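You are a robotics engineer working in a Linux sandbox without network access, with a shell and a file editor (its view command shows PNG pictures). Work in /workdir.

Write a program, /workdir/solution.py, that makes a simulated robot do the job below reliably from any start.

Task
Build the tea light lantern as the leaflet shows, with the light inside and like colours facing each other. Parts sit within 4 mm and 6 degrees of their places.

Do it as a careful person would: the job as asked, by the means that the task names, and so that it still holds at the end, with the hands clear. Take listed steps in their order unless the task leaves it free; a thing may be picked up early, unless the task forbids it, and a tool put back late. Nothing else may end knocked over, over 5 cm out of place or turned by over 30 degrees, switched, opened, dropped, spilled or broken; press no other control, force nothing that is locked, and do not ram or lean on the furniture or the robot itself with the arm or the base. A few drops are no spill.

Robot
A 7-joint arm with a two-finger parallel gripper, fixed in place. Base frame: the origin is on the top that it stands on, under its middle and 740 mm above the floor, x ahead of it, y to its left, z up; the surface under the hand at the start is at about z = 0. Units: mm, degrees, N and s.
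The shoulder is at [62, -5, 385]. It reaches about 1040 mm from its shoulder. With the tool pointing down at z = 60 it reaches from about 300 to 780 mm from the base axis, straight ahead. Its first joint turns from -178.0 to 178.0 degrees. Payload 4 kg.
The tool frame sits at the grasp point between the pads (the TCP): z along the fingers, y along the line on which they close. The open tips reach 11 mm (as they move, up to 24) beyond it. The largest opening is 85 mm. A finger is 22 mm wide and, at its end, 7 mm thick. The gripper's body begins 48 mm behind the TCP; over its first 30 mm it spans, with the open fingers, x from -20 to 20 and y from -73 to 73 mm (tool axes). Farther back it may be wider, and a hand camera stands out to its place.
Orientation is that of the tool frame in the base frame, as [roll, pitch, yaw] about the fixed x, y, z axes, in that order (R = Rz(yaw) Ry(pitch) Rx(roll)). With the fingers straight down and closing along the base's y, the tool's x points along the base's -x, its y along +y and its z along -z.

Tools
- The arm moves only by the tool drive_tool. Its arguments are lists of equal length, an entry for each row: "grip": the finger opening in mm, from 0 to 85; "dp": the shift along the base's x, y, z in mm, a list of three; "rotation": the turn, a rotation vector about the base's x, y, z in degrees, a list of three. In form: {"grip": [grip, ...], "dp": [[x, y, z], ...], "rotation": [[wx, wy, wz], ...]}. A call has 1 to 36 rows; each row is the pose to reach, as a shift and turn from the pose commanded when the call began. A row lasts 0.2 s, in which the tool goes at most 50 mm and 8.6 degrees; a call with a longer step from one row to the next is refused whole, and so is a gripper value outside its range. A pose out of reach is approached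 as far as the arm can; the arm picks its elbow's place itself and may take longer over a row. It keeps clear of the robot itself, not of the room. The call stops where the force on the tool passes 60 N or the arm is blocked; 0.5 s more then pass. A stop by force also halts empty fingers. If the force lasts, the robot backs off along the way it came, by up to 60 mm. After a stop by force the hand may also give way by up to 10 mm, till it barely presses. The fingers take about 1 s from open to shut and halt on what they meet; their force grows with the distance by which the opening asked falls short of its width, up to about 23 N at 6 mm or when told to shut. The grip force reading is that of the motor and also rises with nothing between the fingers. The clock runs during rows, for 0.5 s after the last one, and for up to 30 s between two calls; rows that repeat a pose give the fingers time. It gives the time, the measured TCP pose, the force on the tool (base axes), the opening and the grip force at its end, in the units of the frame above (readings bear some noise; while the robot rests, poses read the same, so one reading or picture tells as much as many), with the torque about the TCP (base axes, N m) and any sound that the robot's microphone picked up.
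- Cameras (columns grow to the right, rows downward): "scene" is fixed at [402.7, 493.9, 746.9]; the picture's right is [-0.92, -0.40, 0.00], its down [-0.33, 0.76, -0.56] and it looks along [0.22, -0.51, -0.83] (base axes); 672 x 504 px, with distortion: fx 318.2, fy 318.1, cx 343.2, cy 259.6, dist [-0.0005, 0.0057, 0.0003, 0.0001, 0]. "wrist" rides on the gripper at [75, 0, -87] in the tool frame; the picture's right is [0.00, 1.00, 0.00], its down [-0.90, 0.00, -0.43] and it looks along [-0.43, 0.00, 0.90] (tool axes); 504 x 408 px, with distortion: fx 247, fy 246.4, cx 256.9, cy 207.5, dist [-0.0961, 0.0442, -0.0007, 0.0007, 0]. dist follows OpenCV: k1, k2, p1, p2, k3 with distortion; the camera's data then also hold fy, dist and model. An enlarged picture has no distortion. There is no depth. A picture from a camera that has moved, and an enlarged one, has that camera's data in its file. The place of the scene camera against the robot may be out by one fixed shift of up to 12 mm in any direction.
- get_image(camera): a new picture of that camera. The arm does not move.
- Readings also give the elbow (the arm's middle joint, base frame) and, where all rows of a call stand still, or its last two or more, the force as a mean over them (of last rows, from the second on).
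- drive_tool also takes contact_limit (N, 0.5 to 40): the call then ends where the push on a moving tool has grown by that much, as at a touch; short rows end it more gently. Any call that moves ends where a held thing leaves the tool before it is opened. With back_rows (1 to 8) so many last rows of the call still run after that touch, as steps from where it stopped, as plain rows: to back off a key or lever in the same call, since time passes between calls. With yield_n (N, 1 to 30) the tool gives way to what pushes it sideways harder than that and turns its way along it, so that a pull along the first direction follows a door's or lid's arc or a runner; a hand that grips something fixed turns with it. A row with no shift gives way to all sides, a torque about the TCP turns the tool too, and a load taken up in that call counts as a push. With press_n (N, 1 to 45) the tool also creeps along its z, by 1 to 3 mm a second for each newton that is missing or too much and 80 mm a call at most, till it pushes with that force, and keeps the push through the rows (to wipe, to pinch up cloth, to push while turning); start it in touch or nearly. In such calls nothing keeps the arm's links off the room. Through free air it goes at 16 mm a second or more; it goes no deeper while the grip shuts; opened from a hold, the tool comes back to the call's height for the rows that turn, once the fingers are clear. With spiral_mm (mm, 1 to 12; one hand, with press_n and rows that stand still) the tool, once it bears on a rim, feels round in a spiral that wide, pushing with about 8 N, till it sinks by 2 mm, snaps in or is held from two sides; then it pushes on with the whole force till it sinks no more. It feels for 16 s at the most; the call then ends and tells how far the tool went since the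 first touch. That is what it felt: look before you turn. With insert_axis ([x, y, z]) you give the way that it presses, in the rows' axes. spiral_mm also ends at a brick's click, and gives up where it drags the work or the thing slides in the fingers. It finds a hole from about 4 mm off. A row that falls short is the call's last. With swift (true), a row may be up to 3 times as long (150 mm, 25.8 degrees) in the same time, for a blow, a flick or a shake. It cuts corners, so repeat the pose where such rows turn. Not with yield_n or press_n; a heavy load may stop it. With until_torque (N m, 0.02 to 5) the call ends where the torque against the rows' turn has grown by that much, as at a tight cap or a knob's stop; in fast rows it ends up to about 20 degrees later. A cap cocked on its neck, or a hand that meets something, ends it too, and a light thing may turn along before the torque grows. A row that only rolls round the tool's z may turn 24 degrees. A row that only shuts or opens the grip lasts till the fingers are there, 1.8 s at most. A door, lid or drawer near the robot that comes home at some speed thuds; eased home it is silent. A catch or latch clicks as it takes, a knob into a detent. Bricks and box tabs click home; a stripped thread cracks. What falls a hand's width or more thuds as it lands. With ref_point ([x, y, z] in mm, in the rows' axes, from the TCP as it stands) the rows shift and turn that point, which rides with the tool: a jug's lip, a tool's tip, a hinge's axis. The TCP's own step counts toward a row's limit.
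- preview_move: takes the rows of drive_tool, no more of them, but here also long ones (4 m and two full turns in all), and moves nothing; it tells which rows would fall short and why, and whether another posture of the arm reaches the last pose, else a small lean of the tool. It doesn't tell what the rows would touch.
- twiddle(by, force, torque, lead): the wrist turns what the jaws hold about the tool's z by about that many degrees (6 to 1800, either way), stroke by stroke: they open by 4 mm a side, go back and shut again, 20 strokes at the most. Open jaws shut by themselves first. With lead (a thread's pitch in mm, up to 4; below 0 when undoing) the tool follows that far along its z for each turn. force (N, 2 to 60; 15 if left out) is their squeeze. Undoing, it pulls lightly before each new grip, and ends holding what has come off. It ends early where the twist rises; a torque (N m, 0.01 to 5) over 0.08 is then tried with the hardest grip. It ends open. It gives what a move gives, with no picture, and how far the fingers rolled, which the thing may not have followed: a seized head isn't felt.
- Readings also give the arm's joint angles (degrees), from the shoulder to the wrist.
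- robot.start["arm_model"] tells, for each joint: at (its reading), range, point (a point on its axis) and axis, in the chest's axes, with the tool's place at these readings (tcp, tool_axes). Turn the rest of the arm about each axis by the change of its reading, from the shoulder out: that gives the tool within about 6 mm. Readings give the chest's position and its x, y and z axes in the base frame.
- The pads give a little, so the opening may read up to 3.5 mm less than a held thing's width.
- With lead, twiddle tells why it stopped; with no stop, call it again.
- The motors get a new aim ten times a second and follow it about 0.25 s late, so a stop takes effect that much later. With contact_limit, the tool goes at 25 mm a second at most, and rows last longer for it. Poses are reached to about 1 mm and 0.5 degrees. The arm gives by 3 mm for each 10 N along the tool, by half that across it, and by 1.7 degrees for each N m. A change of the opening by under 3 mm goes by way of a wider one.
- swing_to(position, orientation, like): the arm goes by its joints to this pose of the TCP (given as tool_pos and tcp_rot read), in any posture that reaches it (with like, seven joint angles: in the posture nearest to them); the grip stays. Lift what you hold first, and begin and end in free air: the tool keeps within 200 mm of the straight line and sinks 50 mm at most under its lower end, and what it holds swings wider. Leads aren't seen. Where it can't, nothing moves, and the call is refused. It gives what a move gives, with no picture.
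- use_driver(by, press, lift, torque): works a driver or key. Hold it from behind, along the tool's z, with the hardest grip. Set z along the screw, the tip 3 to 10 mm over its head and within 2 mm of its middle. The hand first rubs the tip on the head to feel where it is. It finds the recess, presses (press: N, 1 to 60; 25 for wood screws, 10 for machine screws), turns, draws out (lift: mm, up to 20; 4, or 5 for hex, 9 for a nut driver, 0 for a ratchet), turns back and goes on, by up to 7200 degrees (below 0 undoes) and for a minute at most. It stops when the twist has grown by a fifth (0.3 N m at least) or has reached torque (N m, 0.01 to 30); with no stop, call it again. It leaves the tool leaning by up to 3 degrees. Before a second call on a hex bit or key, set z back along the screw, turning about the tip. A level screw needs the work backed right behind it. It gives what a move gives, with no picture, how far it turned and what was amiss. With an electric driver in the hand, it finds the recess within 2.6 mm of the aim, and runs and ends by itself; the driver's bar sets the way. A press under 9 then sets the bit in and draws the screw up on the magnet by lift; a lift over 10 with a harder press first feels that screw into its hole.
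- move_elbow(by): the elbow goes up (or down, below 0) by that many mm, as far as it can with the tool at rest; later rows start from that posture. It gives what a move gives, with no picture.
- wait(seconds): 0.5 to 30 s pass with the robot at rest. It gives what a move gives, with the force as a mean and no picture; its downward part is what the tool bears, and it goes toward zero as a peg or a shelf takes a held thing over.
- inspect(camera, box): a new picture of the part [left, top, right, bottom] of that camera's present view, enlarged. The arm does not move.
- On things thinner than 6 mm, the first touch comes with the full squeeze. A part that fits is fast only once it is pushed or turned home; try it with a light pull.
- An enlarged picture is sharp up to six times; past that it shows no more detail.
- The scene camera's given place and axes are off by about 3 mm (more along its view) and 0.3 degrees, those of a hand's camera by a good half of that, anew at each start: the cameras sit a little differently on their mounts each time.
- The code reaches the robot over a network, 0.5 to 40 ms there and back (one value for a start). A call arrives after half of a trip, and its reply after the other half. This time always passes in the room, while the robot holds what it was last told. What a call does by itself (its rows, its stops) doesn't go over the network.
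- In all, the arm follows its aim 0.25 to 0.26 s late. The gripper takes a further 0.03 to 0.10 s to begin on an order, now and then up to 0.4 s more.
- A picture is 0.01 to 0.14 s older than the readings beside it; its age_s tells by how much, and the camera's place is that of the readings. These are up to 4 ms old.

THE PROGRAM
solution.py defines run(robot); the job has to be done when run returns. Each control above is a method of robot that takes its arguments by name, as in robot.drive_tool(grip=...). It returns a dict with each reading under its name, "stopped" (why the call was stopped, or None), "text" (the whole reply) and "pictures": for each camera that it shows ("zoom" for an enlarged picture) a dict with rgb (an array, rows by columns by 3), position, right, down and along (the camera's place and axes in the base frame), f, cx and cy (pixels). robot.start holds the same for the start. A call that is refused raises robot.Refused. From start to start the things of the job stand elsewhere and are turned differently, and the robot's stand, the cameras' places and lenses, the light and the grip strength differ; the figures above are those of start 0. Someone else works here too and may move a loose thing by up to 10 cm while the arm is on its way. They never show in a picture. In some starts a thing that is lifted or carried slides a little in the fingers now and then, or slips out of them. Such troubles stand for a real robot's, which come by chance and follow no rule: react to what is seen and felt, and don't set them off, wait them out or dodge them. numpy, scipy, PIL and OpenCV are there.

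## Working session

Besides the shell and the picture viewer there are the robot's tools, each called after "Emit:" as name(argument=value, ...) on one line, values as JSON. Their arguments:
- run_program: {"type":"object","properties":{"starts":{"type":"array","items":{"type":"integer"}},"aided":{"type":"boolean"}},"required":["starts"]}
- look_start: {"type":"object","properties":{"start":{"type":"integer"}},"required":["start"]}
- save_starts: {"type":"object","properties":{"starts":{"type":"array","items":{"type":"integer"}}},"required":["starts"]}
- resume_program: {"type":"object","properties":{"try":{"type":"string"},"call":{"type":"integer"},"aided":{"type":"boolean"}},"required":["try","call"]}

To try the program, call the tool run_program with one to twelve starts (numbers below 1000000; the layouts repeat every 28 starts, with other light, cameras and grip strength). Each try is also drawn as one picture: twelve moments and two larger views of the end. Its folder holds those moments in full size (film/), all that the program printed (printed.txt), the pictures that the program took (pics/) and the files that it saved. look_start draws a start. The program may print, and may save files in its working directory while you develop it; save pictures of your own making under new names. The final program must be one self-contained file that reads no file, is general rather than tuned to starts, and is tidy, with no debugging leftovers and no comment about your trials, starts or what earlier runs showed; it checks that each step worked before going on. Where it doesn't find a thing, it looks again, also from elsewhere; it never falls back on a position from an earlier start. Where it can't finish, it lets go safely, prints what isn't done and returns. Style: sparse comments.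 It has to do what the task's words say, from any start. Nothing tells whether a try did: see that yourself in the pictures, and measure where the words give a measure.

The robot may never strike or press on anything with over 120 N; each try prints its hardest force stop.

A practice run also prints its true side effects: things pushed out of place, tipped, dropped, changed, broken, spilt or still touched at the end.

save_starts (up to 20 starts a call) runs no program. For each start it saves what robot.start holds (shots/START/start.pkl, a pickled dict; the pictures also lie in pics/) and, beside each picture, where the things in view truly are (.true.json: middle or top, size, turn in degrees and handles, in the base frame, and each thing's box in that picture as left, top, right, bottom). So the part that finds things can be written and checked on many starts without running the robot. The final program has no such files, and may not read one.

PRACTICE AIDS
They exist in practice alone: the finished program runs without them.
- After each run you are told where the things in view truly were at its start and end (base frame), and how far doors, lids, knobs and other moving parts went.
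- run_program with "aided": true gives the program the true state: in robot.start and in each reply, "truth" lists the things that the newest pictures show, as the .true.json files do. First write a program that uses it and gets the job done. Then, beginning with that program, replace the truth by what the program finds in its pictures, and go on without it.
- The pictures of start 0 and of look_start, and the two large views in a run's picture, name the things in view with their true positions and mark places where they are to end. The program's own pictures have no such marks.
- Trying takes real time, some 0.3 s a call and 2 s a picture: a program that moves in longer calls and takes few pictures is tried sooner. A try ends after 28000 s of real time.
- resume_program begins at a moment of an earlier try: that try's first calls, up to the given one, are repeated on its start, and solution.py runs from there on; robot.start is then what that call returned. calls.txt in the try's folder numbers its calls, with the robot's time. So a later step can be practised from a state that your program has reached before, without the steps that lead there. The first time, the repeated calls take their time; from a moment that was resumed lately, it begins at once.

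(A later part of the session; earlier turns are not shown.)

```bash
cd /workdir; cat src/e_job.py
```

```text
# ---------------------------------------------------------------- grasps

PITCHES = range(-45, 46, 5)


@dataclass(eq=False)
class Grasp:
    cost: float
    T: np.ndarray  # the tool in the part's frame
    width: float
    opening: float
    shallow: bool = False  # the finger tips have to go right down to what the part lies on


def top_grasps(width, yaws):
    return [Grasp(0.6 * abs(pitch), pose((0, 0, 79), yaw, (0, pitch)) @ FLIP, width, width + 21)
            for yaw in yaws for pitch in PITCHES]


def round_grasps(width, *levels):
    """Grasps of a short cylinder, with the lower corner of the finger tips at one of the levels."""
    return [Grasp(0.6 * abs(pitch) + 6 * (z - levels[0]), pose((0, 0, z), yaw, (0, pitch)) @ FLIP
                  @ pose((-np.clip(0.35 * pitch, -7, 7), 0, -finger_reach(width))), width, width + 23)
            for yaw in range(0, 360, 15) for pitch in PITCHES for z in levels]


def side_grasps(width, sides, places, depths, pitches=range(-60, 61, 15)):
    """Grasps that come in over a side, given as a frame with z outwards and y on the closing line.

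    `places` lie along its x; `depths` of the finger tips' leading corner map to their costs.
    """
    return [Grasp(cost + 0.05 * abs(x), side @ pose((x, 0, -depth), yaw, (0, pitch)) @ FLIP
                  @ pose((-11 * np.sign(pitch), 0, -finger_reach(width))), width, min(width + 14, 85), depth < 6)
            for side in sides for x in places for depth, cost in depths.items() for yaw in (0, 180)
            for pitch in pitches]


def long_sides(distance, yaws):
    """Frames on the sides of an upright part, halfway up, with x down along it."""
    return [pose(yaw=yaw) @ pose((distance, 0, 50), 0, (0, 90)) for yaw in yaws]


def variants(yaws, z):
    """Turns about the axis, and end for end about the height z."""
    return np.array([pose((0, 0, z), yaw, (flip, 0)) @ pose((0, 0, -z)) for flip in (0, 180) for yaw in yaws])


@dataclass
class Kind:
    grasps: list
    turns: tuple  # yaws at which it fits its seat
    entry: float  # how far it goes into its seat
    home: float  # how near its seat it may be let go
    slack: float  # how far it may slide in the fingers
    loose: tuple  # uncertainty of its pose when it stands
    held: tuple  # and when it is held
    variants: np.ndarray  # poses that look alike at first sight
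    marks: np.ndarray = None
    rescues: list = ()  # grasps for when it has fallen over


LIGHT_KIND = Kind(round_grasps(38, 7, 10), tuple(range(0, 360, 45)), 6, 4, 4, (3, 3, 3, 7, 7, 0.01),
                  (2, 0.4, 3, 1, 5, 0.01), variants([0], 28), LIGHT_MARKS)
ROOF_KIND = Kind(round_grasps(20, 33), QUARTERS, 8, 2.5, 5, (3, 3, 1, 1, 1, 3),
                 (2, 0.5, 3, 1, 4, 4), variants([0], 20), ROOF_MARKS)
POST_KIND = Kind(top_grasps(18, QUARTERS), (0,), 17, 2.5, 10, (1.5, 1.5, 1, 1, 1, 1.5),
                 (1, 0.4, 12, 0.4, 2, 0.5), variants(range(0, 360, 45), 50),
                 rescues=side_grasps(18, long_sides(9, QUARTERS), (-38, -25, -10, 10, 35), {15.5: 0, 10: 15}))
PANEL_KIND = Kind(top_grasps(5, (0, 180)), (0, 180), 100, 2.5, 10, (2, 1.5, 1, 1.5, 0.5, 1),
                  (1.5, 0.4, 14, 0.4, 2.5, 0.4), variants([0], 52),
                  rescues=side_grasps(74, long_sides(2.5, (90, 270)), (-36, -22, 0, 30), {5.3: 20, 10: 8, 15: 0},
                                      range(-90, 91, 10))
                  + side_grasps(5, long_sides(37, (0, 180)), (-35, -15, 10, 35), {16: 12, 30: 0})
                  + side_grasps(5, [pose((0, 0, 99)), FLIP], (-22, 0, 22), {16: 12, 30: 0}))


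def grip_frame(T):
    """At the TCP, with y along the closing line and x level."""
    x = unit(np.cross(T[:3, 1], (0, 0, 1)))
    F = T.copy()
    F[:3, 0], F[:3, 2] = x, np.cross(x, T[:3, 1])
    return F


def drawn_back(T, distance):
    """A tool pose moved upwards, square to the closing line."""
    return shifted(T, distance * grip_frame(T)[:3, 2])


# ---------------------------------------------------------------- the job

GROUND = [(-900, 900, -600, 600, -50, 0), (-320, 320, -165, 115, -50, 8)]
RACKS = [(110, 299, 15, 45, 0, 27.7), (-285, -115, -9, 79, 0, 29.7)]
WALL = (-900, 900, -600, -415, 0, 1500)
LEAFLET = pose((0, -192, 0), 0, (31, 0)), (-330, 330, -60, 0, 0, 315)
RING = [(pose(yaw=yaw), (20, 25, -6, 6, 32, 38)) for yaw in range(0, 360, 30)]
FREE_SPOTS = [(u, -90, 8) for u in (-240, -150, 150, 240)] + [(u, 190, 0) for u in (-160, 0, 160)]
PALM = (-20, 10, -45, 45, -90, -52)
CLOSE = 72  # half the width of a close look
HOPS = 1.6 * np.array([(0, 0), (0, 0), (0, 1), (0, -1), (1, 0), (-1, 0), (0, 2), (0, -2), (1, 1), (-1, -1), (1, -1),
                       (-1, 1), (0, 3), (0, -3)])


@dataclass(eq=False)
class Part:
    name: str
    kind: Kind
    shape: Shape
    T: np.ndarray = None
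    slot: np.ndarray = None  # in its rack
    seat: np.ndarray = None  # on the plinth
    done: bool = False
    handled: bool = False
    failed: list = field(default_factory=list)  # grasps that came to nothing
    shoves: list = field(default_factory=list)  # directions in which it was pushed

    def middle(self):
        return apply(self.T, self.shape.middle())

    def setbacks(self, grasp):
        return 25 * max(0, sum(max(apart(grasp.T, other.T)) < 18 for other in self.failed) - 1)


@dataclass(eq=False)
class Plan:
    cost: float
    grasp: Grasp = None
    goal: np.ndarray = None
    entry: float = 0


def picking_strain(T, grasp):
    cost = grasp.cost + strain(T @ grasp.T)
    return cost + strain(drawn_back(T @ grasp.T, 85)) if cost < np.inf else cost


def placing_strain(grasp, to):
    cost = to.cost + strain(to.goal @ grasp.T)
    return cost + strain(raised(to.goal @ grasp.T, to.entry + 40)) if cost < np.inf else cost


class Workspace:
    """What stands where, and what the hand can do there."""

    def __init__(self):
        self.kit = self.plinth = None
        self.parts = []

    def neighbours(self, part):
        return [other for other in self.parts if other is not part and other.T is not None]

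    def ground(self):
        return [(self.kit, box) for box in GROUND]

    def leaflet(self):
        return [(self.kit @ LEAFLET[0], LEAFLET[1])]

    def solids(self, but=None):
        if self.kit is None:
            return STAND
        return (STAND + self.leaflet() + [(self.kit, box) for box in RACKS + [WALL]]
                + [(self.plinth, box) for box in PLINTH.hull]
                + [(part.T, box) for part in self.neighbours(but) for box in part.shape.hull])

    def cover(self, but=None):
        """What may hide a part's edges."""
        return ([(self.kit, box) for box in RACKS] + [(self.plinth, box) for box in PLINTH.boxes]
                + [(part.T, box) for part in self.neighbours(but) for box in part.shape.boxes])

    def twins(self, part):
        return [other for other in self.neighbours(part) if other.shape.tone == part.shape.tone]

    def lookalikes(self, part):
        return (self.leaflet() + [(self.plinth @ T, box) for T, box in RING if part.shape.tone == GOLD]
                + [(other.T, box) for other in self.twins(part) for box in other.shape.hull])

    def seats(self, part, seat):
        return [Plan(0, None, self.plinth @ seat @ pose(yaw=turn), part.kind.entry) for turn in part.kind.turns]

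    def stands(self, part):
        """Where a fallen part can be stood up: in the rack, in its socket any way round or high in its grooves."""
        seat, post = self.plinth @ part.seat, part.kind is POST_KIND
        turns = [pose(yaw=turn) for turn in (QUARTERS if post else part.kind.turns)]
        others = [(other.T, box) for other in self.neighbours(part) for box in other.shape.hull]
        slots = [other.slot for other in self.parts if other.kind is part.kind
                 and clearance(apply(other.slot, box_points(part.shape.hull, 10)), others) > 5]
        goals = [Plan(40, None, base @ turn, 17 if post else 22) for base in slots + [seat] * post for turn in turns]
        if not post:
            goals += [Plan(0.5 * z, None, raised(seat @ turn, z), 100 - z) for z in (30, 45) for turn in turns]
        return goals

    def rests(self, part):
        """Poses in which a part may have come to stand after it left the fingers."""
        goals = self.seats(part, part.seat) + (self.stands(part) if part.kind.rescues else [])
        return [to.goal for to in goals]

    def nearest_seat(self, part):
        return min((to.goal for to in self.seats(part, part.seat)), key=lambda T: apart(T, part.T)[1])

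    def beds(self, part, onward):
        """Free places to lay a fallen part, costed by how easy it is to go `onward` from there."""
        def lying(F, roll=0, tilt=0):
            T = F @ pose(tilt=(0, tilt - 90)) @ pose(-part.shape.middle(), roll)
            return raised(T, F[2, 3] - apply(T, part.shape.corners())[:, 2].min())

        solids, goals = self.solids(part), []
        for spot, turn in itertools.product(apply(self.kit, FREE_SPOTS), range(0, 360, 45)):
            F = pose(spot, bearing(pose(spot) @ FLIP) + turn)
            if clearance(apply(F, box_points([(-60, 60, -45, 45, 0, 20)], 15)), solids) > 10:
                for roll, cost in zip(QUARTERS, [onward(lying(F, roll)) for roll in (0, 90)] * 2):
                    on_edge = part.kind is PANEL_KIND and roll % 180 == 0
                    goals += [Plan(cost + abs(tilt) + 20 * on_edge, None, lying(F, roll, tilt), 0)
                              for tilt in ([0] if on_edge else [0, 40, -40]) if cost < 300]
        return goals

    def route(self, ways, opening, part, in_hand, margin):
        """The first of some ways that is clear for the hand and the part in it, if any."""
        points, solids = hand_points(round(opening)), self.solids(part)
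        if part:
            box = np.array(part.shape.bounds) - (0, 0, 0, 0, 12, 0)
            points, solids = np.vstack([points, apply(in_hand, box_points([box], 15))]), solids + self.ground()
        return next((way for way in ways if is_clear(way, points, solids, margin)), None)

    def crowding(self, T, opening, solids):
        """Cost of the hand's nearness to things; its finger tips may just touch what is under them."""
        points = hand_points(opening, 6)
        tips = points[:, 2] > finger_reach(opening) - 12
        points = apply(T, points) + np.outer(tips, (0, 0, 3))
        room = clearance(points, solids, 12)
        return 0.3 * (12 - room) ** 2 + 60 * max(0, 2.5 - clearance(points, self.ground(), room))

    def plan(self, part):
        """The grasp and goal that leave the arm most at ease and the hand most room."""
        kind, solids = part.kind, self.solids(part)

        def picking(T, grasp):
            palm = hand_points(grasp.opening, 6)
            palm = apply(grasp.T, palm[palm[:, 2] < -46])
            return (60 * (1 - clearance(palm, [(np.eye(4), box) for box in part.shape.hull], 1))
                    + max(self.crowding(drawn_back(T @ grasp.T, d), gap, solids)
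                          for d, gap in ((0, grasp.width), (0, grasp.opening), (30, grasp.opening))))

        @functools.cache
        def placing(grasp, goals):
            best = Plan(np.inf)
            for cost, to in sorted(((placing_strain(grasp, to), to) for to in goals), key=first):
                if cost < best.cost:
                    cost += self.crowding(to.goal @ grasp.T, grasp.opening, solids)
                    best = min(best, Plan(cost, grasp, to.goal, to.entry), key=lambda plan: plan.cost)
            return best

        def easiest(T, grasps, goals, base, best):
            costs = [(base + picking_strain(T, grasp) + (part.setbacks(grasp) if T is part.T else 0), grasp)
                     for grasp in grasps]
            for cost, grasp in sorted(costs, key=first):
                if cost < best.cost and cost + placing(grasp, goals).cost < best.cost:
                    plan = placing(grasp, goals)
                    plan = replace(plan, cost=cost + plan.cost + picking(T, grasp))
                    if plan.cost < best.cost and (T is not part.T or passable(plan)):
                        best = plan
            return best

        def passable(plan):
            ends = [to_coords(T @ plan.grasp.T) for T in (raised(part.T, 45), raised(plan.goal, plan.entry + 28))]
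            return self.route(plain_ways(*ends), plan.grasp.width, part, inv(plan.grasp.T), 8)

        seats = self.seats(part, part.seat)
        best = easiest(part.T, kind.grasps, tuple(seats), 0, Plan(np.inf))
        if best.cost > 100 and kind.rescues:
            uprights = tuple(seats + self.stands(part))
            best = easiest(part.T, kind.rescues, uprights, 100, best)
            if best.cost > 200:
                beds = self.beds(part, lambda T: easiest(T, kind.rescues, uprights, 0, Plan(300)).cost)
                best = easiest(part.T, kind.rescues, tuple(beds), 170, best)
        return best

    def way_out(self, part):
        """Where to set the shut finger tips behind a part, and the direction that pushes it into the open."""
        solids, options = self.solids(part), []
        body = apply(part.T, box_points([grown(part.shape.bounds, -1.5)], 6))
        low = np.r_[part.middle()[:2], min(body[:, 2].min(), 12)]
        around = solids + [(T, box) for T, box in self.ground() if box[5] > low[2] + 2]
        for way in np.c_[circle(1, 16), np.zeros(16)]:
            swept = np.vstack([body + k * way for k in range(10, 71, 15)])
            cost = (150 * sum(way @ old > 0.9 for old in part.shoves) - 20 * clearance(swept, around, 0)
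                    + 3 * (80 - clearance(np.array([low + 70 * way]), around, 80)))
            rear = body[np.argmin(body @ way + 3 * abs(np.cross(body - part.middle(), way)[:, 2]))]
            for yaw, tilt in itertools.product(range(0, 360, 30), (-25, -10, 0, 10, 25)):
                T = pose(rear - 18 * way, yaw, (0, tilt)) @ pose((0, 0, finger_reach(0) - 2)) @ FLIP
                options.append((cost + strain(T) + strain(shifted(T, 90 * way)) + abs(tilt), T, way))
        best = np.inf, None, None
        for cost, T, way in sorted(options, key=first):
            if cost < best[0]:
                cost += sum(self.crowding(shifted(T, k * way), 0, solids) * weight
                            for k, weight in ((0, 2), (30, 1), (60, 0.5), (90, 0.2)))
                best = min(best, (cost, T, way), key=first)
        return best[1:]

    def assign(self, parts, seats):
        """Shares out the seats so that the arm is most at ease."""
        if len(parts) > 1:
            costs = np.array([[min(picking_strain(part.T, grasp) + placing_strain(grasp, to)
                                   for grasp in part.kind.grasps for to in self.seats(part, seat))
                               for seat in seats] for part in parts])
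            order = min(itertools.permutations(range(len(seats))), key=lambda order: np.trace(costs[:, order]))
            seats = [seats[k] for k in order]
        for part, seat in zip(parts, seats):
< truncated lines 310-407 >
...heading(self.plinth))
        return found > 0.6

    def calibrate(self):
        """Finds the plinth and the camera's mount together, from pictures taken all round."""
        views = [self.plinth_view()]
        centre = pose(self.kit[:3, 3], bearing(self.kit @ FLIP))
        for x, y, z, turn, tilt in ((100, 0, 230, 90, 0), (-130, 0, 230, 90, 0), (0, 0, 130, 90, 0),
                                    (-60, 0, 190, 30, -15), (60, 0, 190, -30, 15), (0, 0, 130, -90, 0)):
            T = centre @ pose((x, y, z), turn, (0, tilt)) @ FLIP
            if strain(T) < np.inf and self.go(T):
                views.append(self.plinth_view())
        sigma = np.array([5, 5, 0.15, 0.1, 0.1, 2, 2, 2, 2, 0.3, 0.3, 0.3])
        d, _, found, _ = refine(views, PLINTH, self.kit, self.kit, sigma, np.zeros(12),
                                reaches=(5, 4, 3, 2, 1, 0.5, 0.3, 0.3))
        if found < 0.7:
            raise Failure("the plinth could not be measured")
        T = self.kit @ nudge(d[:6])
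        self.kit = self.plinth = pose(T[:3, 3], heading(T))
        self.mount = d[6:]

    def read_panels(self, panels):
        """Tells the red panels from the blue ones by their top edges."""
        tops = np.array([apply(part.T, [(x, 0, 99) for x in range(-30, 31, 5)]) for part in panels])
        for turn in (90, 0, 45):
            self.hover(tops.mean((0, 1)), 200, heading(self.kit) + turn)
            view = self.view(np.vstack([apply(part.T, part.shape.corners(5)) for part in panels]))
            found = sample(view.tones, view.project(tops)).mean(1)
            redness = found[:, RED] - found[:, BLUE]
            if sum(redness > 0.25) == sum(redness < -0.25) == 2:
                for part, red in zip(panels, redness > 0):
                    part.name, part.shape = ("red panel", PANELS[RED]) if red else ("blue panel", PANELS[BLUE])
                return
        raise Failure("two red and two blue panels were not found")

    def survey(self, part, spot, half):
        """Looks at a spot from three sides; returns the pictures and rough poses of the part."""
        radial, views = bearing(pose(spot) @ FLIP), []
        side = np.sign(self.arm.coords()[3] - bearing(self.arm.T)) or 1
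        for turn in (100, 0, -100):
            if self.hover(spot, 120 + half, radial + side * turn, 45):
                views.append(self.view(spot + box_points([block(half, -30, 40)], 500)))
        return views, match_skin(views, part.shape, spot, half, self.lookalikes(part)) if len(views) > 1 else []

    def identify(self, part, spot, half=CLOSE):
        """Measures a part that may stand, lie or lean any way round, within `half` of a spot."""
        middle = part.shape.middle()
        views, rough = self.survey(part, spot, half)
        if rough and (half > CLOSE or norm(apply(rough[0], middle) - spot) > 30):
            spot = apply(rough[0], middle)
            views, rough = self.survey(part, spot, CLOSE)
        guesses = [T @ variant for T in rough for variant in part.kind.variants]
        if part.handled and len(views) > 1:
            guesses += [T for T in self.rests(part) if norm((apply(T, middle) - spot)[:2]) < 50]
        if not guesses:
            return False
        sigma = np.array([6, 6, 6, 10, 10, 0.01 if part.kind is LIGHT_KIND else 10])
        T, found = best_variant(views, part.shape, guesses, sigma, self.cover(part) + self.ground())
        if found > 0.6:
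            part.T = T
        return found > 0.6

    def spot_upright(self, part, spot, distance):
        """Finds the light or the roof where it stands on the board or the table."""
        return (self.hover(spot, distance, heading(self.kit) + 90)
                and any(self.see(part, guess, 1.5) for guess in self.guesses(part, self.view(), spot, 3)))

    def guesses(self, part, view, spot, count):
        view.screens += self.solids(part)
        yaws, z = ([0], 4) if part.kind is LIGHT_KIND else (range(0, 90, 4), 8)
        return [raised(T, z) for _, T in scan(view, part.kind.marks, spot, 500, 3, yaws, count)]

    def lookouts(self, part):
        """Places to look at for a part, the likeliest first."""
        if part.T is not None:
            yield part.T[:3, 3] * (1, 1, 0), 260
        yield self.kit[:3, 3], 350
        if part.kind.marks is not None:
            for guess in self.guesses(part, self.scene(), self.kit[:3, 3], 2):
                yield guess[:3, 3], 260
        for spot in ((250, 0, 0), (-250, 0, 0), (0, 220, 0), (0, -90, 0)):
            yield apply(self.kit, spot), 300

    def search(self, part):
        """Looks for a part, first as it is likeliest to rest and then every other way."""
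        def upright(spot, distance):
            return part.kind.marks is not None and self.spot_upright(part, spot, distance)

        def fallen(spot, _):
            return self.identify(part, spot, 120 if part.kind is LIGHT_KIND else 200)

        def beside(other):
            return self.identify(part, np.minimum(other.middle(), (np.inf, np.inf, 70)))

        if part.handled and beside(part):
            return
        for ways in [(fallen, upright)] if part.handled else [(upright,), (fallen,)]:
            if any(way(*place) for place in self.lookouts(part) for way in ways):
                return
        if not any(beside(other) for other in self.twins(part)):
            raise Failure(f"the {part.name} was not found")

    # -------------------------------------------- handling

    def approach(self, part):
        """Brings the open fingers round a part; returns the plan for it."""
        arm = self.arm
        for _ in range(10):
            plan, planned = self.plan(part), part.T
            if plan.cost + 40 * len(part.failed) > 450 + 100 * len(part.shoves) and lean(part.T) > 45:
                self.shove(part)
                continue
            if plan.grasp is None:
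                raise Failure(f"the {part.name} is out of reach")
            grasp = plan.grasp
            arm.opening = grasp.opening
            if self.go(drawn_back(planned @ grasp.T, 85)):
                arm.lift_elbow()
                if not self.see(part, planned):
                    self.search(part)
                elif max(apart(planned, part.T)) < 8 and self.descend(part, grasp):
                    return plan
            part.failed.append(grasp)
        raise Failure(f"the fingers did not get round the {part.name}")

    def shove(self, part):
        """Pushes a fallen part that the fingers can't get round into the open."""
        arm, (T, way) = self.arm, self.way_out(part)
        if T is None:
            raise Failure(f"the {part.name} is out of reach")
        part.shoves.append(way)
        arm.opening = 0
        if self.go(raised(T, 45)) and arm.servo(raised(T, 45), 1):
            if not arm.slide((0, 0, -47), 3, contact_limit=3):
                arm.slide((0, 0, 1))
            arm.slide(90 * way, 3, contact_limit=4)
            arm.slide((0, 0, 60) - 5 * way, 15)
            part.T, part.handled, part.failed, self.upset = shifted(part.T, 50 * way), True, [], True
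            self.search(part)

    def descend(self, part, grasp):
        arm, up = self.arm, grip_frame(part.T @ grasp.T)[:3, 2]
        if (arm.servo(drawn_back(part.T @ grasp.T, 50), 0.6, contact_limit=5)
                and arm.slide(-47 * up, 5, contact_limit=5) and (self.see(part, part.T) or grasp in part.kind.rescues)
                and apart(arm.T, part.T @ grasp.T)[0] < 7 and arm.servo(part.T @ grasp.T, 0.7, contact_limit=5)):
            if grasp.shallow:  # feel the ground; the tips move forwards as the fingers shut
                advance = (finger_reach(grasp.width) - finger_reach(grasp.opening)) * -(arm.T[:3, 2] @ up)
                arm.slide(-(advance + 3) * up, 1, contact_limit=3)
                arm.slide((advance - 0.3) * up)
            return True
        arm.slide(60 * up)
        return False

    def holding(self):
        return self.arm.opening + 2.5 < self.arm.gap < self.grasp.width + 3

    def gauge(self):
        """Measures how the part sits in the fingers; False if it has gone."""
        arm, part = self.arm, self.held
        guess = arm.T @ self.in_hand
        if not self.holding():
            return False
        view = self.view(apply(guess, part.shape.corners(8, 2 * part.kind.slack)))
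        for sigma in (part.kind.held, np.add(part.kind.held, (3, 0, 0, 1, 10, 1))):
            T, found = locate([view], part.shape, guess, sigma, grip_frame(arm.T), self.cover(part))
            if found > 0.6:
                self.in_hand = inv(arm.T) @ T
                break
        return True

    def take(self, part, grasp):
        """Grips and lifts a part; False if it did not come up well held."""
        arm = self.arm
        arm.grip(max(grasp.width - 8, 0))
        off = inv(part.T @ grasp.T) @ arm.T
        gripped = inv(grasp.T @ nudge(np.r_[off[:3, 3], rotvec(off)] * (1, 0, 1, 0, 1, 0)))
        self.held, self.grasp, self.in_hand, part.handled = part, grasp, gripped, True
        if grasp.shallow:
            arm.slide((0, 0, 3), 0.7)
        free = self.holding() and arm.slide((0, 0, 45), 5, contact_limit=15)
        return self.gauge() and free and apart(self.in_hand, gripped, part.shape.middle())[0] < part.kind.slack

    def lower(self, goal, entry):
        """Feels the held part home, lifting and shifting it when it lands on a rim."""
        arm = self.arm

        def left():
            return (arm.T @ self.in_hand)[2, 3] - goal[2, 3]

        for hop in HOPS if entry else HOPS[:1]:
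            above = raised(goal @ pose(np.r_[hop, 0]), entry + 4)
            if arm.servo(above @ inv(self.in_hand), 0.35, self.in_hand[:3, 3], contact_limit=5):
                if arm.slide((0, 0, -min(left() + 2, 12)), 1.5, contact_limit=4) and entry > 8:
                    arm.slide((0, 0, -left() - 2), 5, contact_limit=7)
            for force in (7, 10, 14, None):
                if not self.gauge():
                    return False
                if left() < (self.held.kind.home if entry else 12):
                    return True
                if force is None or left() > entry - 2 and force > 7:
                    break
                arm.slide((0, 0, -left() - 2), 2 if left() < 20 else 4, contact_limit=force)
            arm.slide((0, 0, entry + 5 - left()), 8)
            if not self.gauge():
                return False
        return False

    def carry(self, goal, entry):
        """Takes the held part to a place and sets it in there."""
        here = self.arm.T @ self.in_hand
        over = norm((here - goal)[:2, 3]) < 12 and apart(here, goal)[1] < 15
        return ((over or self.go(raised(goal, entry + 28) @ inv(self.in_hand)))
                and self.gauge() and self.lower(goal, entry))

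    def release(self):
        arm, part = self.arm, self.held
        part.T, self.held = arm.T @ self.in_hand, None
        arm.grip(min(self.grasp.width + 16, 85))
        arm.line(drawn_back(arm.aim, 80), 30)

    def put_back(self):
        """Returns the held part to where it was taken from; False if it has fallen."""
        part = self.held
        if self.holding() and not self.carry(part.T, 17 if part.slot is not None else 0) and self.holding():
            self.arm.slide((0, 0, -250), 4, contact_limit=4)
        kept = self.holding()
        self.release()
        return kept

    def seated(self, part, in_view):
        """Measures whether a part sits in its place."""
        if in_view:
            self.see_plinth()
        if not (in_view and self.see(part, self.nearest_seat(part))):
            self.search(part)
        goal = self.nearest_seat(part)
        off = part.middle() - apply(goal, part.shape.middle())
        turn = lean(part.T) if part.kind is LIGHT_KIND else apart(part.T, goal)[1]
        part.done = norm(off[:2]) < 3 and off[2] < 5.5 and turn < 3.5
        if part.done:
            part.T = goal
        return part.done

    def fit(self, part):
        for _ in range(14):
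            plan = self.approach(part)
            placed = self.take(part, plan.grasp) and self.carry(plan.goal, plan.entry)
            if placed:
                self.release()
                part.failed.clear()
            else:
                part.failed.append(plan.grasp)
                if self.put_back():
                    continue
                self.upset = True
            if self.seated(part, placed and plan.grasp in part.kind.grasps):
                return
        raise Failure(f"the {part.name} would not go in")

    def review(self):
        """Looks over what is built, and puts right what has been shifted."""
        self.upset = False
        for part in self.parts:
            if part.done and self.hover(self.kit[:3, 3], 300, heading(self.kit) + 90, -40):
                if not self.seated(part, True):
                    self.fit(part)

    def build(self):
        self.find_kit()
        posts = [Part("post", POST_KIND, POST, self.kit @ pose((*slot, 28))) for slot in POST_SLOTS]
        panels = [Part("panel", PANEL_KIND, PANELS[RED], self.kit @ pose((*slot, 8), 90)) for slot in PANEL_SLOTS]
        light, roof = Part("tea light", LIGHT_KIND, LIGHT), Part("roof", ROOF_KIND, ROOF)
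        self.parts = [light, *posts, *panels, roof]
        rough = self.kit
        self.calibrate()
        for part in posts + panels:
            part.T = part.slot = self.kit @ inv(rough) @ part.T
        self.read_panels(panels)
        self.search(roof)
        self.search(light)

        def seats(x, y, *turns):
            return [pose(yaw=turn) @ pose((x, y, PLINTH_TOP)) for turn in turns]

        stages = [([light], seats(0, 0, 0)),
                  (posts, seats(-SPACING, -SPACING, *QUARTERS)),
                  ([part for part in panels if part.shape.tone == RED], seats(0, -SPACING, 0, 180)),
                  ([part for part in panels if part.shape.tone == BLUE], seats(0, -SPACING, 90, 270)),
                  ([roof], [pose((0, 0, PLINTH_TOP + 100 - ROOF_KIND.entry))])]
        for parts, places in stages:
            self.assign(parts, places)
            while parts:
                if self.upset or roof in parts:
                    self.review()
                part = min(parts, key=lambda part: self.plan(part).cost) if len(parts) > 1 else parts[0]
                self.fit(part)
                parts = [other for other in parts if other is not part]

    def leave(self):
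        """Sets down what is still held and takes the hand clear."""
        if self.held:
            self.put_back()
        self.arm.slide((0, 0, max(0, 280 - self.arm.T[2, 3])))


def run(robot):
    job = Job(robot)
    try:
        job.build()
        print("The lantern is built.")
    except (Failure, robot.Refused) as problem:
        missing = ", ".join(part.name for part in job.parts if not part.done) or "all parts"
        print(f"Stopped: {problem}. Not in place: {missing}.")
    job.leave()
```

```bash
cd /workdir; sed -n 305,412p src/e_job.py; cat src/exp2.py src/z_debug.py; cat lb.sh lg.sh
```

```text
                                   for grasp in part.kind.grasps for to in self.seats(part, seat))
                               for seat in seats] for part in parts])
            order = min(itertools.permutations(range(len(seats))), key=lambda order: np.trace(costs[:, order]))
            seats = [seats[k] for k in order]
        for part, seat in zip(parts, seats):
            part.seat = seat


class Job(Workspace):
    def __init__(self, robot):
        super().__init__()
        self.robot, self.arm = robot, Arm(robot)
        self.eye = View(robot.start["pictures"]["wrist"])
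        self.camera = inv(self.arm.T) @ self.eye.given
        self.mount = np.zeros(6)
        self.held = self.grasp = self.in_hand = None
        self.upset = False  # something fell, and may have hit what was built

    # -------------------------------------------- moving

    def go(self, T):
        """Takes the hand, and what it holds, over everything to a pose; False if it didn't get there."""
        arm = self.arm
        for _ in range(3):
            load = max(arm.opening, arm.gap), self.held, self.in_hand
            routes = (self.route(ways(arm.coords(), to_coords(T)), *load, margin)
                      for ways, margin in ((plain_ways, 12), (plain_ways, 8), (detours, 8), (plain_ways, 4)))
            route = next(filter(None, routes), None)
            if route and arm.travel(route):
                return True
            if not route or self.held and not self.holding():
                break
            arm.slide((0, 0, 40))
        return False

    def hover(self, spot, distance, yaw, aside=0):
        """Points the open hand at a spot from above, as nearly at this yaw as is easy."""
        radial, solids, options = bearing(pose(spot) @ FLIP), self.solids(), []
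        for tilt, turn in itertools.product(range(-45, 46, 15), range(-180, 180, 45)):
            T = pose(spot, radial, (0, tilt)) @ pose(yaw=yaw + turn - radial) @ pose((aside, 0, distance)) @ FLIP
            if strain(T) < np.inf and clearance(apply(T, hand_points(85)), solids, 30) > 25:
                options.append((strain(T) + abs(tilt) + 20 * abs(np.sin(np.radians(turn))) + abs(turn) / 40, T))
        there = bool(options) and self.go(min(options, key=first)[1])
        if there and self.arm.opening < 85:
            self.arm.grip(85)
        return there

    # -------------------------------------------- looking

    def view(self, points=None):
        """A picture of the hand's camera, enlarged round some points."""
        arm, size = self.arm, self.eye.size
        if points is None:
            picture = self.robot.get_image(camera="wrist")["pictures"]["wrist"]
        else:
            uv = self.eye.project(points, arm.T @ self.camera)
            half = size / 2 * np.clip((np.ptp(uv, axis=0) / size).max(), 1 / 6, 1)
            middle = np.clip((uv.min(0) + uv.max(0)) / 2, half, size - half)
            box = np.r_[middle - half, middle + half].tolist()
            picture = self.robot.inspect(camera="wrist", box=box)["pictures"]["zoom"]
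        return View(picture, self.mount, [(arm.T, box) for box in finger_boxes(arm.gap) + [PALM]])

    def scene(self):
        return View(self.robot.get_image(camera="scene")["pictures"]["scene"])

    def plinth_view(self):
        return self.view(apply(self.plinth, np.c_[oblong(68), [PLINTH_TOP] * 4]))

    def see(self, part, guess, widen=1):
        """Measures a resting part near a guess; False if it isn't there."""
        view = self.view(apply(guess, part.shape.corners(10 * widen)))
        T, found = locate([view], part.shape, guess, widen * np.array(part.kind.loose), others=self.cover(part))
        if found < 0.6:
            return False
        part.T = pose(T[:3, 3], heading(T)) if part.kind is LIGHT_KIND and lean(T) < 5 else T
        return True

    def see_plinth(self):
        """The plinth has some play in its holder."""
        others = [(part.T, box) for part in self.neighbours(None) for box in part.shape.boxes]
        T, found = locate([self.plinth_view()], PLINTH, self.plinth, (0.7, 0.7, 0.1, 0.02, 0.02, 0.5), None, others, 1)
        if found > 0.5:
            self.plinth = T

    def find_kit(self):
        arm = self.arm
        start = arm.coords()
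        side = np.sign(start[3] - bearing(arm.T))
        for twist in (100, 0, -100):
            here, high = arm.coords(), np.r_[start[:2], 380]
            arm.travel([here, np.r_[high, here[3:]], np.r_[high, bearing(arm.T) + side * twist, 0, 0]])
            for look in (self.scene, self.view):
                for score, guess in scan(look(), KIT_MARKS, (300, 0), 650, 5, range(0, 360, 5), 2):
                    self.kit = self.plinth = guess
                    if score > 1.7 and self.hover(guess[:3, 3], 350, heading(guess) + 90) and self.confirm_kit():
                        return
        self.kit = self.plinth = None
        raise Failure("the plinth was not found")

    def confirm_kit(self):
        self.plinth = scan(self.view(), KIT_MARKS, self.kit[:3, 3], 45, 3, range(0, 360, 3), 1)[0][1]
        self.plinth, found = locate([self.plinth_view()], PLINTH, self.plinth, (4, 4, 2, 0.1, 0.1, 2.5))
        self.kit = self.plinth = pose(self.plinth[:3, 3] * (1, 1, 0), heading(self.plinth))
        return found > 0.6

    def calibrate(self):
        """Finds the plinth and the camera's mount together, from pictures taken all round."""
        views = [self.plinth_view()]

ODDS = dict(post=0, red=0, blue=0, tea=0, roof=0)
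#ODDS
DICE = np.random.default_rng(int(_time.time() * 1000) % 100000)
_carry = Job.carry
def carry(s, goal, entry):
    arm, part = s.arm, s.held
    if not hasattr(part, 'tried') and DICE.random() < ODDS[part.name.split()[0]] and LAST.get('drops', 0) < MOST:
        LAST['drops'] = LAST.get('drops', 0) + 1
        def travel(route):
            del arm.travel
            poses = steps(route); k = int(DICE.uniform(0.15, 0.95) * len(poses))
            if ODDS.get('zone'):
                k = DICE.choice([i for i, T in enumerate(poses) if i > 0 and -140 < apply(inv(s.kit), T[:3, 3])[0] < -50] or [k])
            arm.lift_elbow()
            if k > 6: arm.drive(poses[:k - 5]); arm.lift_elbow(); poses = poses[k - 5:]; k = 5
            rows = poses[:k + 2]; b = arm.aim
            arm.read(arm.robot.drive_tool(grip=[float(arm.opening)] * k + [s.grasp.width + 5.0] * (len(rows) - k), dp=[(T[:3, 3] - b[:3, 3]).tolist() for T in rows], rotation=[rotvec(T[:3, :3] @ b[:3, :3].T).tolist() for T in rows]))
            arm.aim = rows[-1].copy(); arm.yaw = to_coords(arm.aim, arm.yaw)[3]
            shut = arm.opening; arm.grip(s.grasp.width + 5.0); arm.grip(shut)
            print('!!! dropped', part.name, 'at', apply(inv(s.kit), poses[min(k, len(poses) - 1)][:3, 3]).round(), LAST['time'])
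            return False
        arm.travel = travel
    part.tried = True
    return _carry(s, goal, entry)
Job.carry = carry
_approach = Job.approach
def approach(s, part):
    if ODDS.get('drag') and lean(part.T) > 45 and not hasattr(part, 'dragged'):
        part.dragged = True; s.shove(part)
    return _approach(s, part)
Job.approach = approach


import pickle, sys, time as _time
np.set_printoptions(precision=2, suppress=True, linewidth=220)
REC = []; LAST = {}
_print = print; _LOG = []
def print(*a): _LOG.append(' '.join(map(str, a)))
def _things(o):
    t = o.get('truth')
    return t['things'] if isinstance(t, dict) else t
class _Spy:
    def __init__(s, r): s._r = r; s.start = r.start; s.Refused = r.Refused
    def __getattr__(s, n):
        f = getattr(s._r, n)
        def g(**k):
            o = f(**k)
            if n in ('inspect', 'get_image'): LAST['truth'] = _things(o)
            if 'time' in o: LAST['time'] = o['time']
            LAST['calls'] = LAST.get('calls', 0) + 1
            return o
        return g
_drive = Arm.drive
def _d(s, poses, **k):
    r = _drive(s, poses, **k); o = s.reply
    print('    %.1f' % o['time'], sys._getframe(1).f_code.co_name, s.aim[:3, 3], 'err', s.T[:3, 3] - s.aim[:3, 3], 'F', o.get('mean force', o['contact_force']), 'g', o['finger_gap'], k.get('contact_limit', ''), np.round(o['joint angles']).astype(int), 'el', np.round(o['elbow']).astype(int), ('STOP ' + o['stopped'][:60]) if o['stopped'] else '' if r else 'SHORT', [l for l in o['text'].split('\n') if l[:5] in ('heard', 'out o')] or '')
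    return r
Arm.drive = _d
_NAMES = {id(PLINTH): 'plinth', id(LIGHT): 'tea light', id(POST): 'post', id(ROOF): 'roof', id(PANELS[RED]): 'red', id(PANELS[BLUE]): 'blue'}
def _note(tag, views, shape, guess, T, q, **more):
    name = _NAMES[id(shape)]
    mid = (0, 0, 23 if name == 'plinth' else sum(shape.bounds[4:]) / 2); c = apply(T, mid)
    L = [t for t in LAST.get('truth') or [] if name in t['name']]
    t = min(L, key=lambda t: norm(t['centre'] - c)) if L else None
    print('  @%d' % len(REC), LAST.get('time'), name, tag, 'q %.2f' % q, c, 'K', apply(inv(JOB.kit), c).round(), 'yaw %.1f tilt %.1f' % (heading(T), lean(T)), 'moved', c - apply(guess, mid), *(('ERR', c - t['centre'], t['yaw'], t['tilt']) if t else ()))
    REC.append(dict(tag=name + ' ' + tag, pics=[v.lens for v in views], screens=[v.screens for v in views], mount=JOB.mount, name=name, guess=guess, T=T, q=q, truth=t, kit=JOB.kit, **more))
_locate = locate
def locate(views, shape, guess, sigma, pivot=None, others=(), tries=5):
    T, q = _locate(views, shape, guess, sigma, pivot, others, tries)
    _note(sys._getframe(1).f_code.co_name + '<' + sys._getframe(2).f_code.co_name, views, shape, guess, T, q, sigma=sigma, pivot=pivot, others=others)
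    return T, q
_skin = match_skin
def match_skin(views, shape, spot, half, lookalikes):
    L = _skin(views, shape, spot, half, lookalikes)
    _note('skin%d' % half, views, shape, pose(spot), (L + [pose(spot)])[0], len(L) / 10, spot=spot, half=half, lookalikes=lookalikes)
    return L
_variant = best_variant
def best_variant(views, shape, guesses, sigma, others):
    T, q = _variant(views, shape, guesses, sigma, others)
    _note('variant', views, shape, guesses[0], T, q, sigma=sigma, others=others, guesses=guesses)
    return T, q
def _wrap(name):
    f = getattr(Job, name)
    def g(s, *a, **k):
        if name != 'plan': print('#', name, *[x.name for x in a if isinstance(x, Part)], LAST.get('time'), 'call', LAST.get('calls'))
        r = f(s, *a, **k)
        if isinstance(r, (bool, np.bool_)) and not r: print('# FALSE', name + '/' + (s.held.name if s.held else ''))
        if name == 'plan' and r.grasp and sys._getframe(1).f_code.co_name == 'approach':
            p = a[0]; X = inv(s.kit) @ r.goal
            print('# PLAN %.0f' % r.cost, 'std' if r.grasp in p.kind.grasps else 'w%d%s' % (r.grasp.width, 's' * r.grasp.shallow), r.grasp.T[:3, 3].round(), 'lean %.0f>%.0f' % (lean(p.T @ r.grasp.T @ FLIP), lean(r.goal @ r.grasp.T @ FLIP)), 'goal', apply(X, p.shape.middle()).round(), X[:3, 2].round(1), 'entry', r.entry)
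            REC.append(dict(tag='plan', pics=[], kit=s.kit, plinth=s.plinth, parts=[(q.name, q.T, q.slot, q.seat, q is p) for q in s.parts]))
        if name == 'calibrate': print('# kit', s.kit[:3, 3], heading(s.kit), s.mount)
        return r
    setattr(Job, name, g)
for _n in 'find_kit confirm_kit calibrate read_panels search plan shove descend take carry lower put_back seated fit review leave'.split(): _wrap(_n)
_go = Job.go
def _g(s, T):
    r = _go(s, T)
    if not r: print('# FALSE go')
    return r
Job.go = _g
_init = Job.__init__
def _i(s, robot):
    global JOB
    JOB = s; _init(s, robot)
Job.__init__ = _i
_run = run
def run(robot):
    try: _run(_Spy(robot))
    finally:
        for r in REC: r['pics'] = [dict(p, rgb=cv2.imencode('.png', p['rgb'])[1]) for p in r['pics']]
        pickle.dump(REC, open('rec.pkl', 'wb')); open('log.txt', 'w').write('\n'.join(_LOG) + '\n')
        _print(*[l for l in _LOG if l[:3] in ('The', 'Sto', '!!!')], 'FALSE:', *[l[8:] for l in _LOG if l[:7] == '# FALSE'])
sh lg.sh $1 $2 $3 | grep -E 'PLAN|shove|FALSE|!!!|variant|skin|search|q 0\.[0-5]|Stopped' | grep -v plinth | sed 's/moved \[[^]]*\]//; s/ \[[^]]*\] K / K /' | cut -c1-170
# lg.sh run from to : log without the drive lines, between robot times
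awk -v a=$2 -v b=$3 -v all=$4 '{ if ($0 ~ /^    [0-9]/) {t=$1+0; if (t>=a && t<=b && (all || $0 ~ /STOP|SHORT|heard/)) print substr($0,1,260)} else if (t>=a && t<=b) print substr($0,1,230) }' runs/$1/log.txt
```

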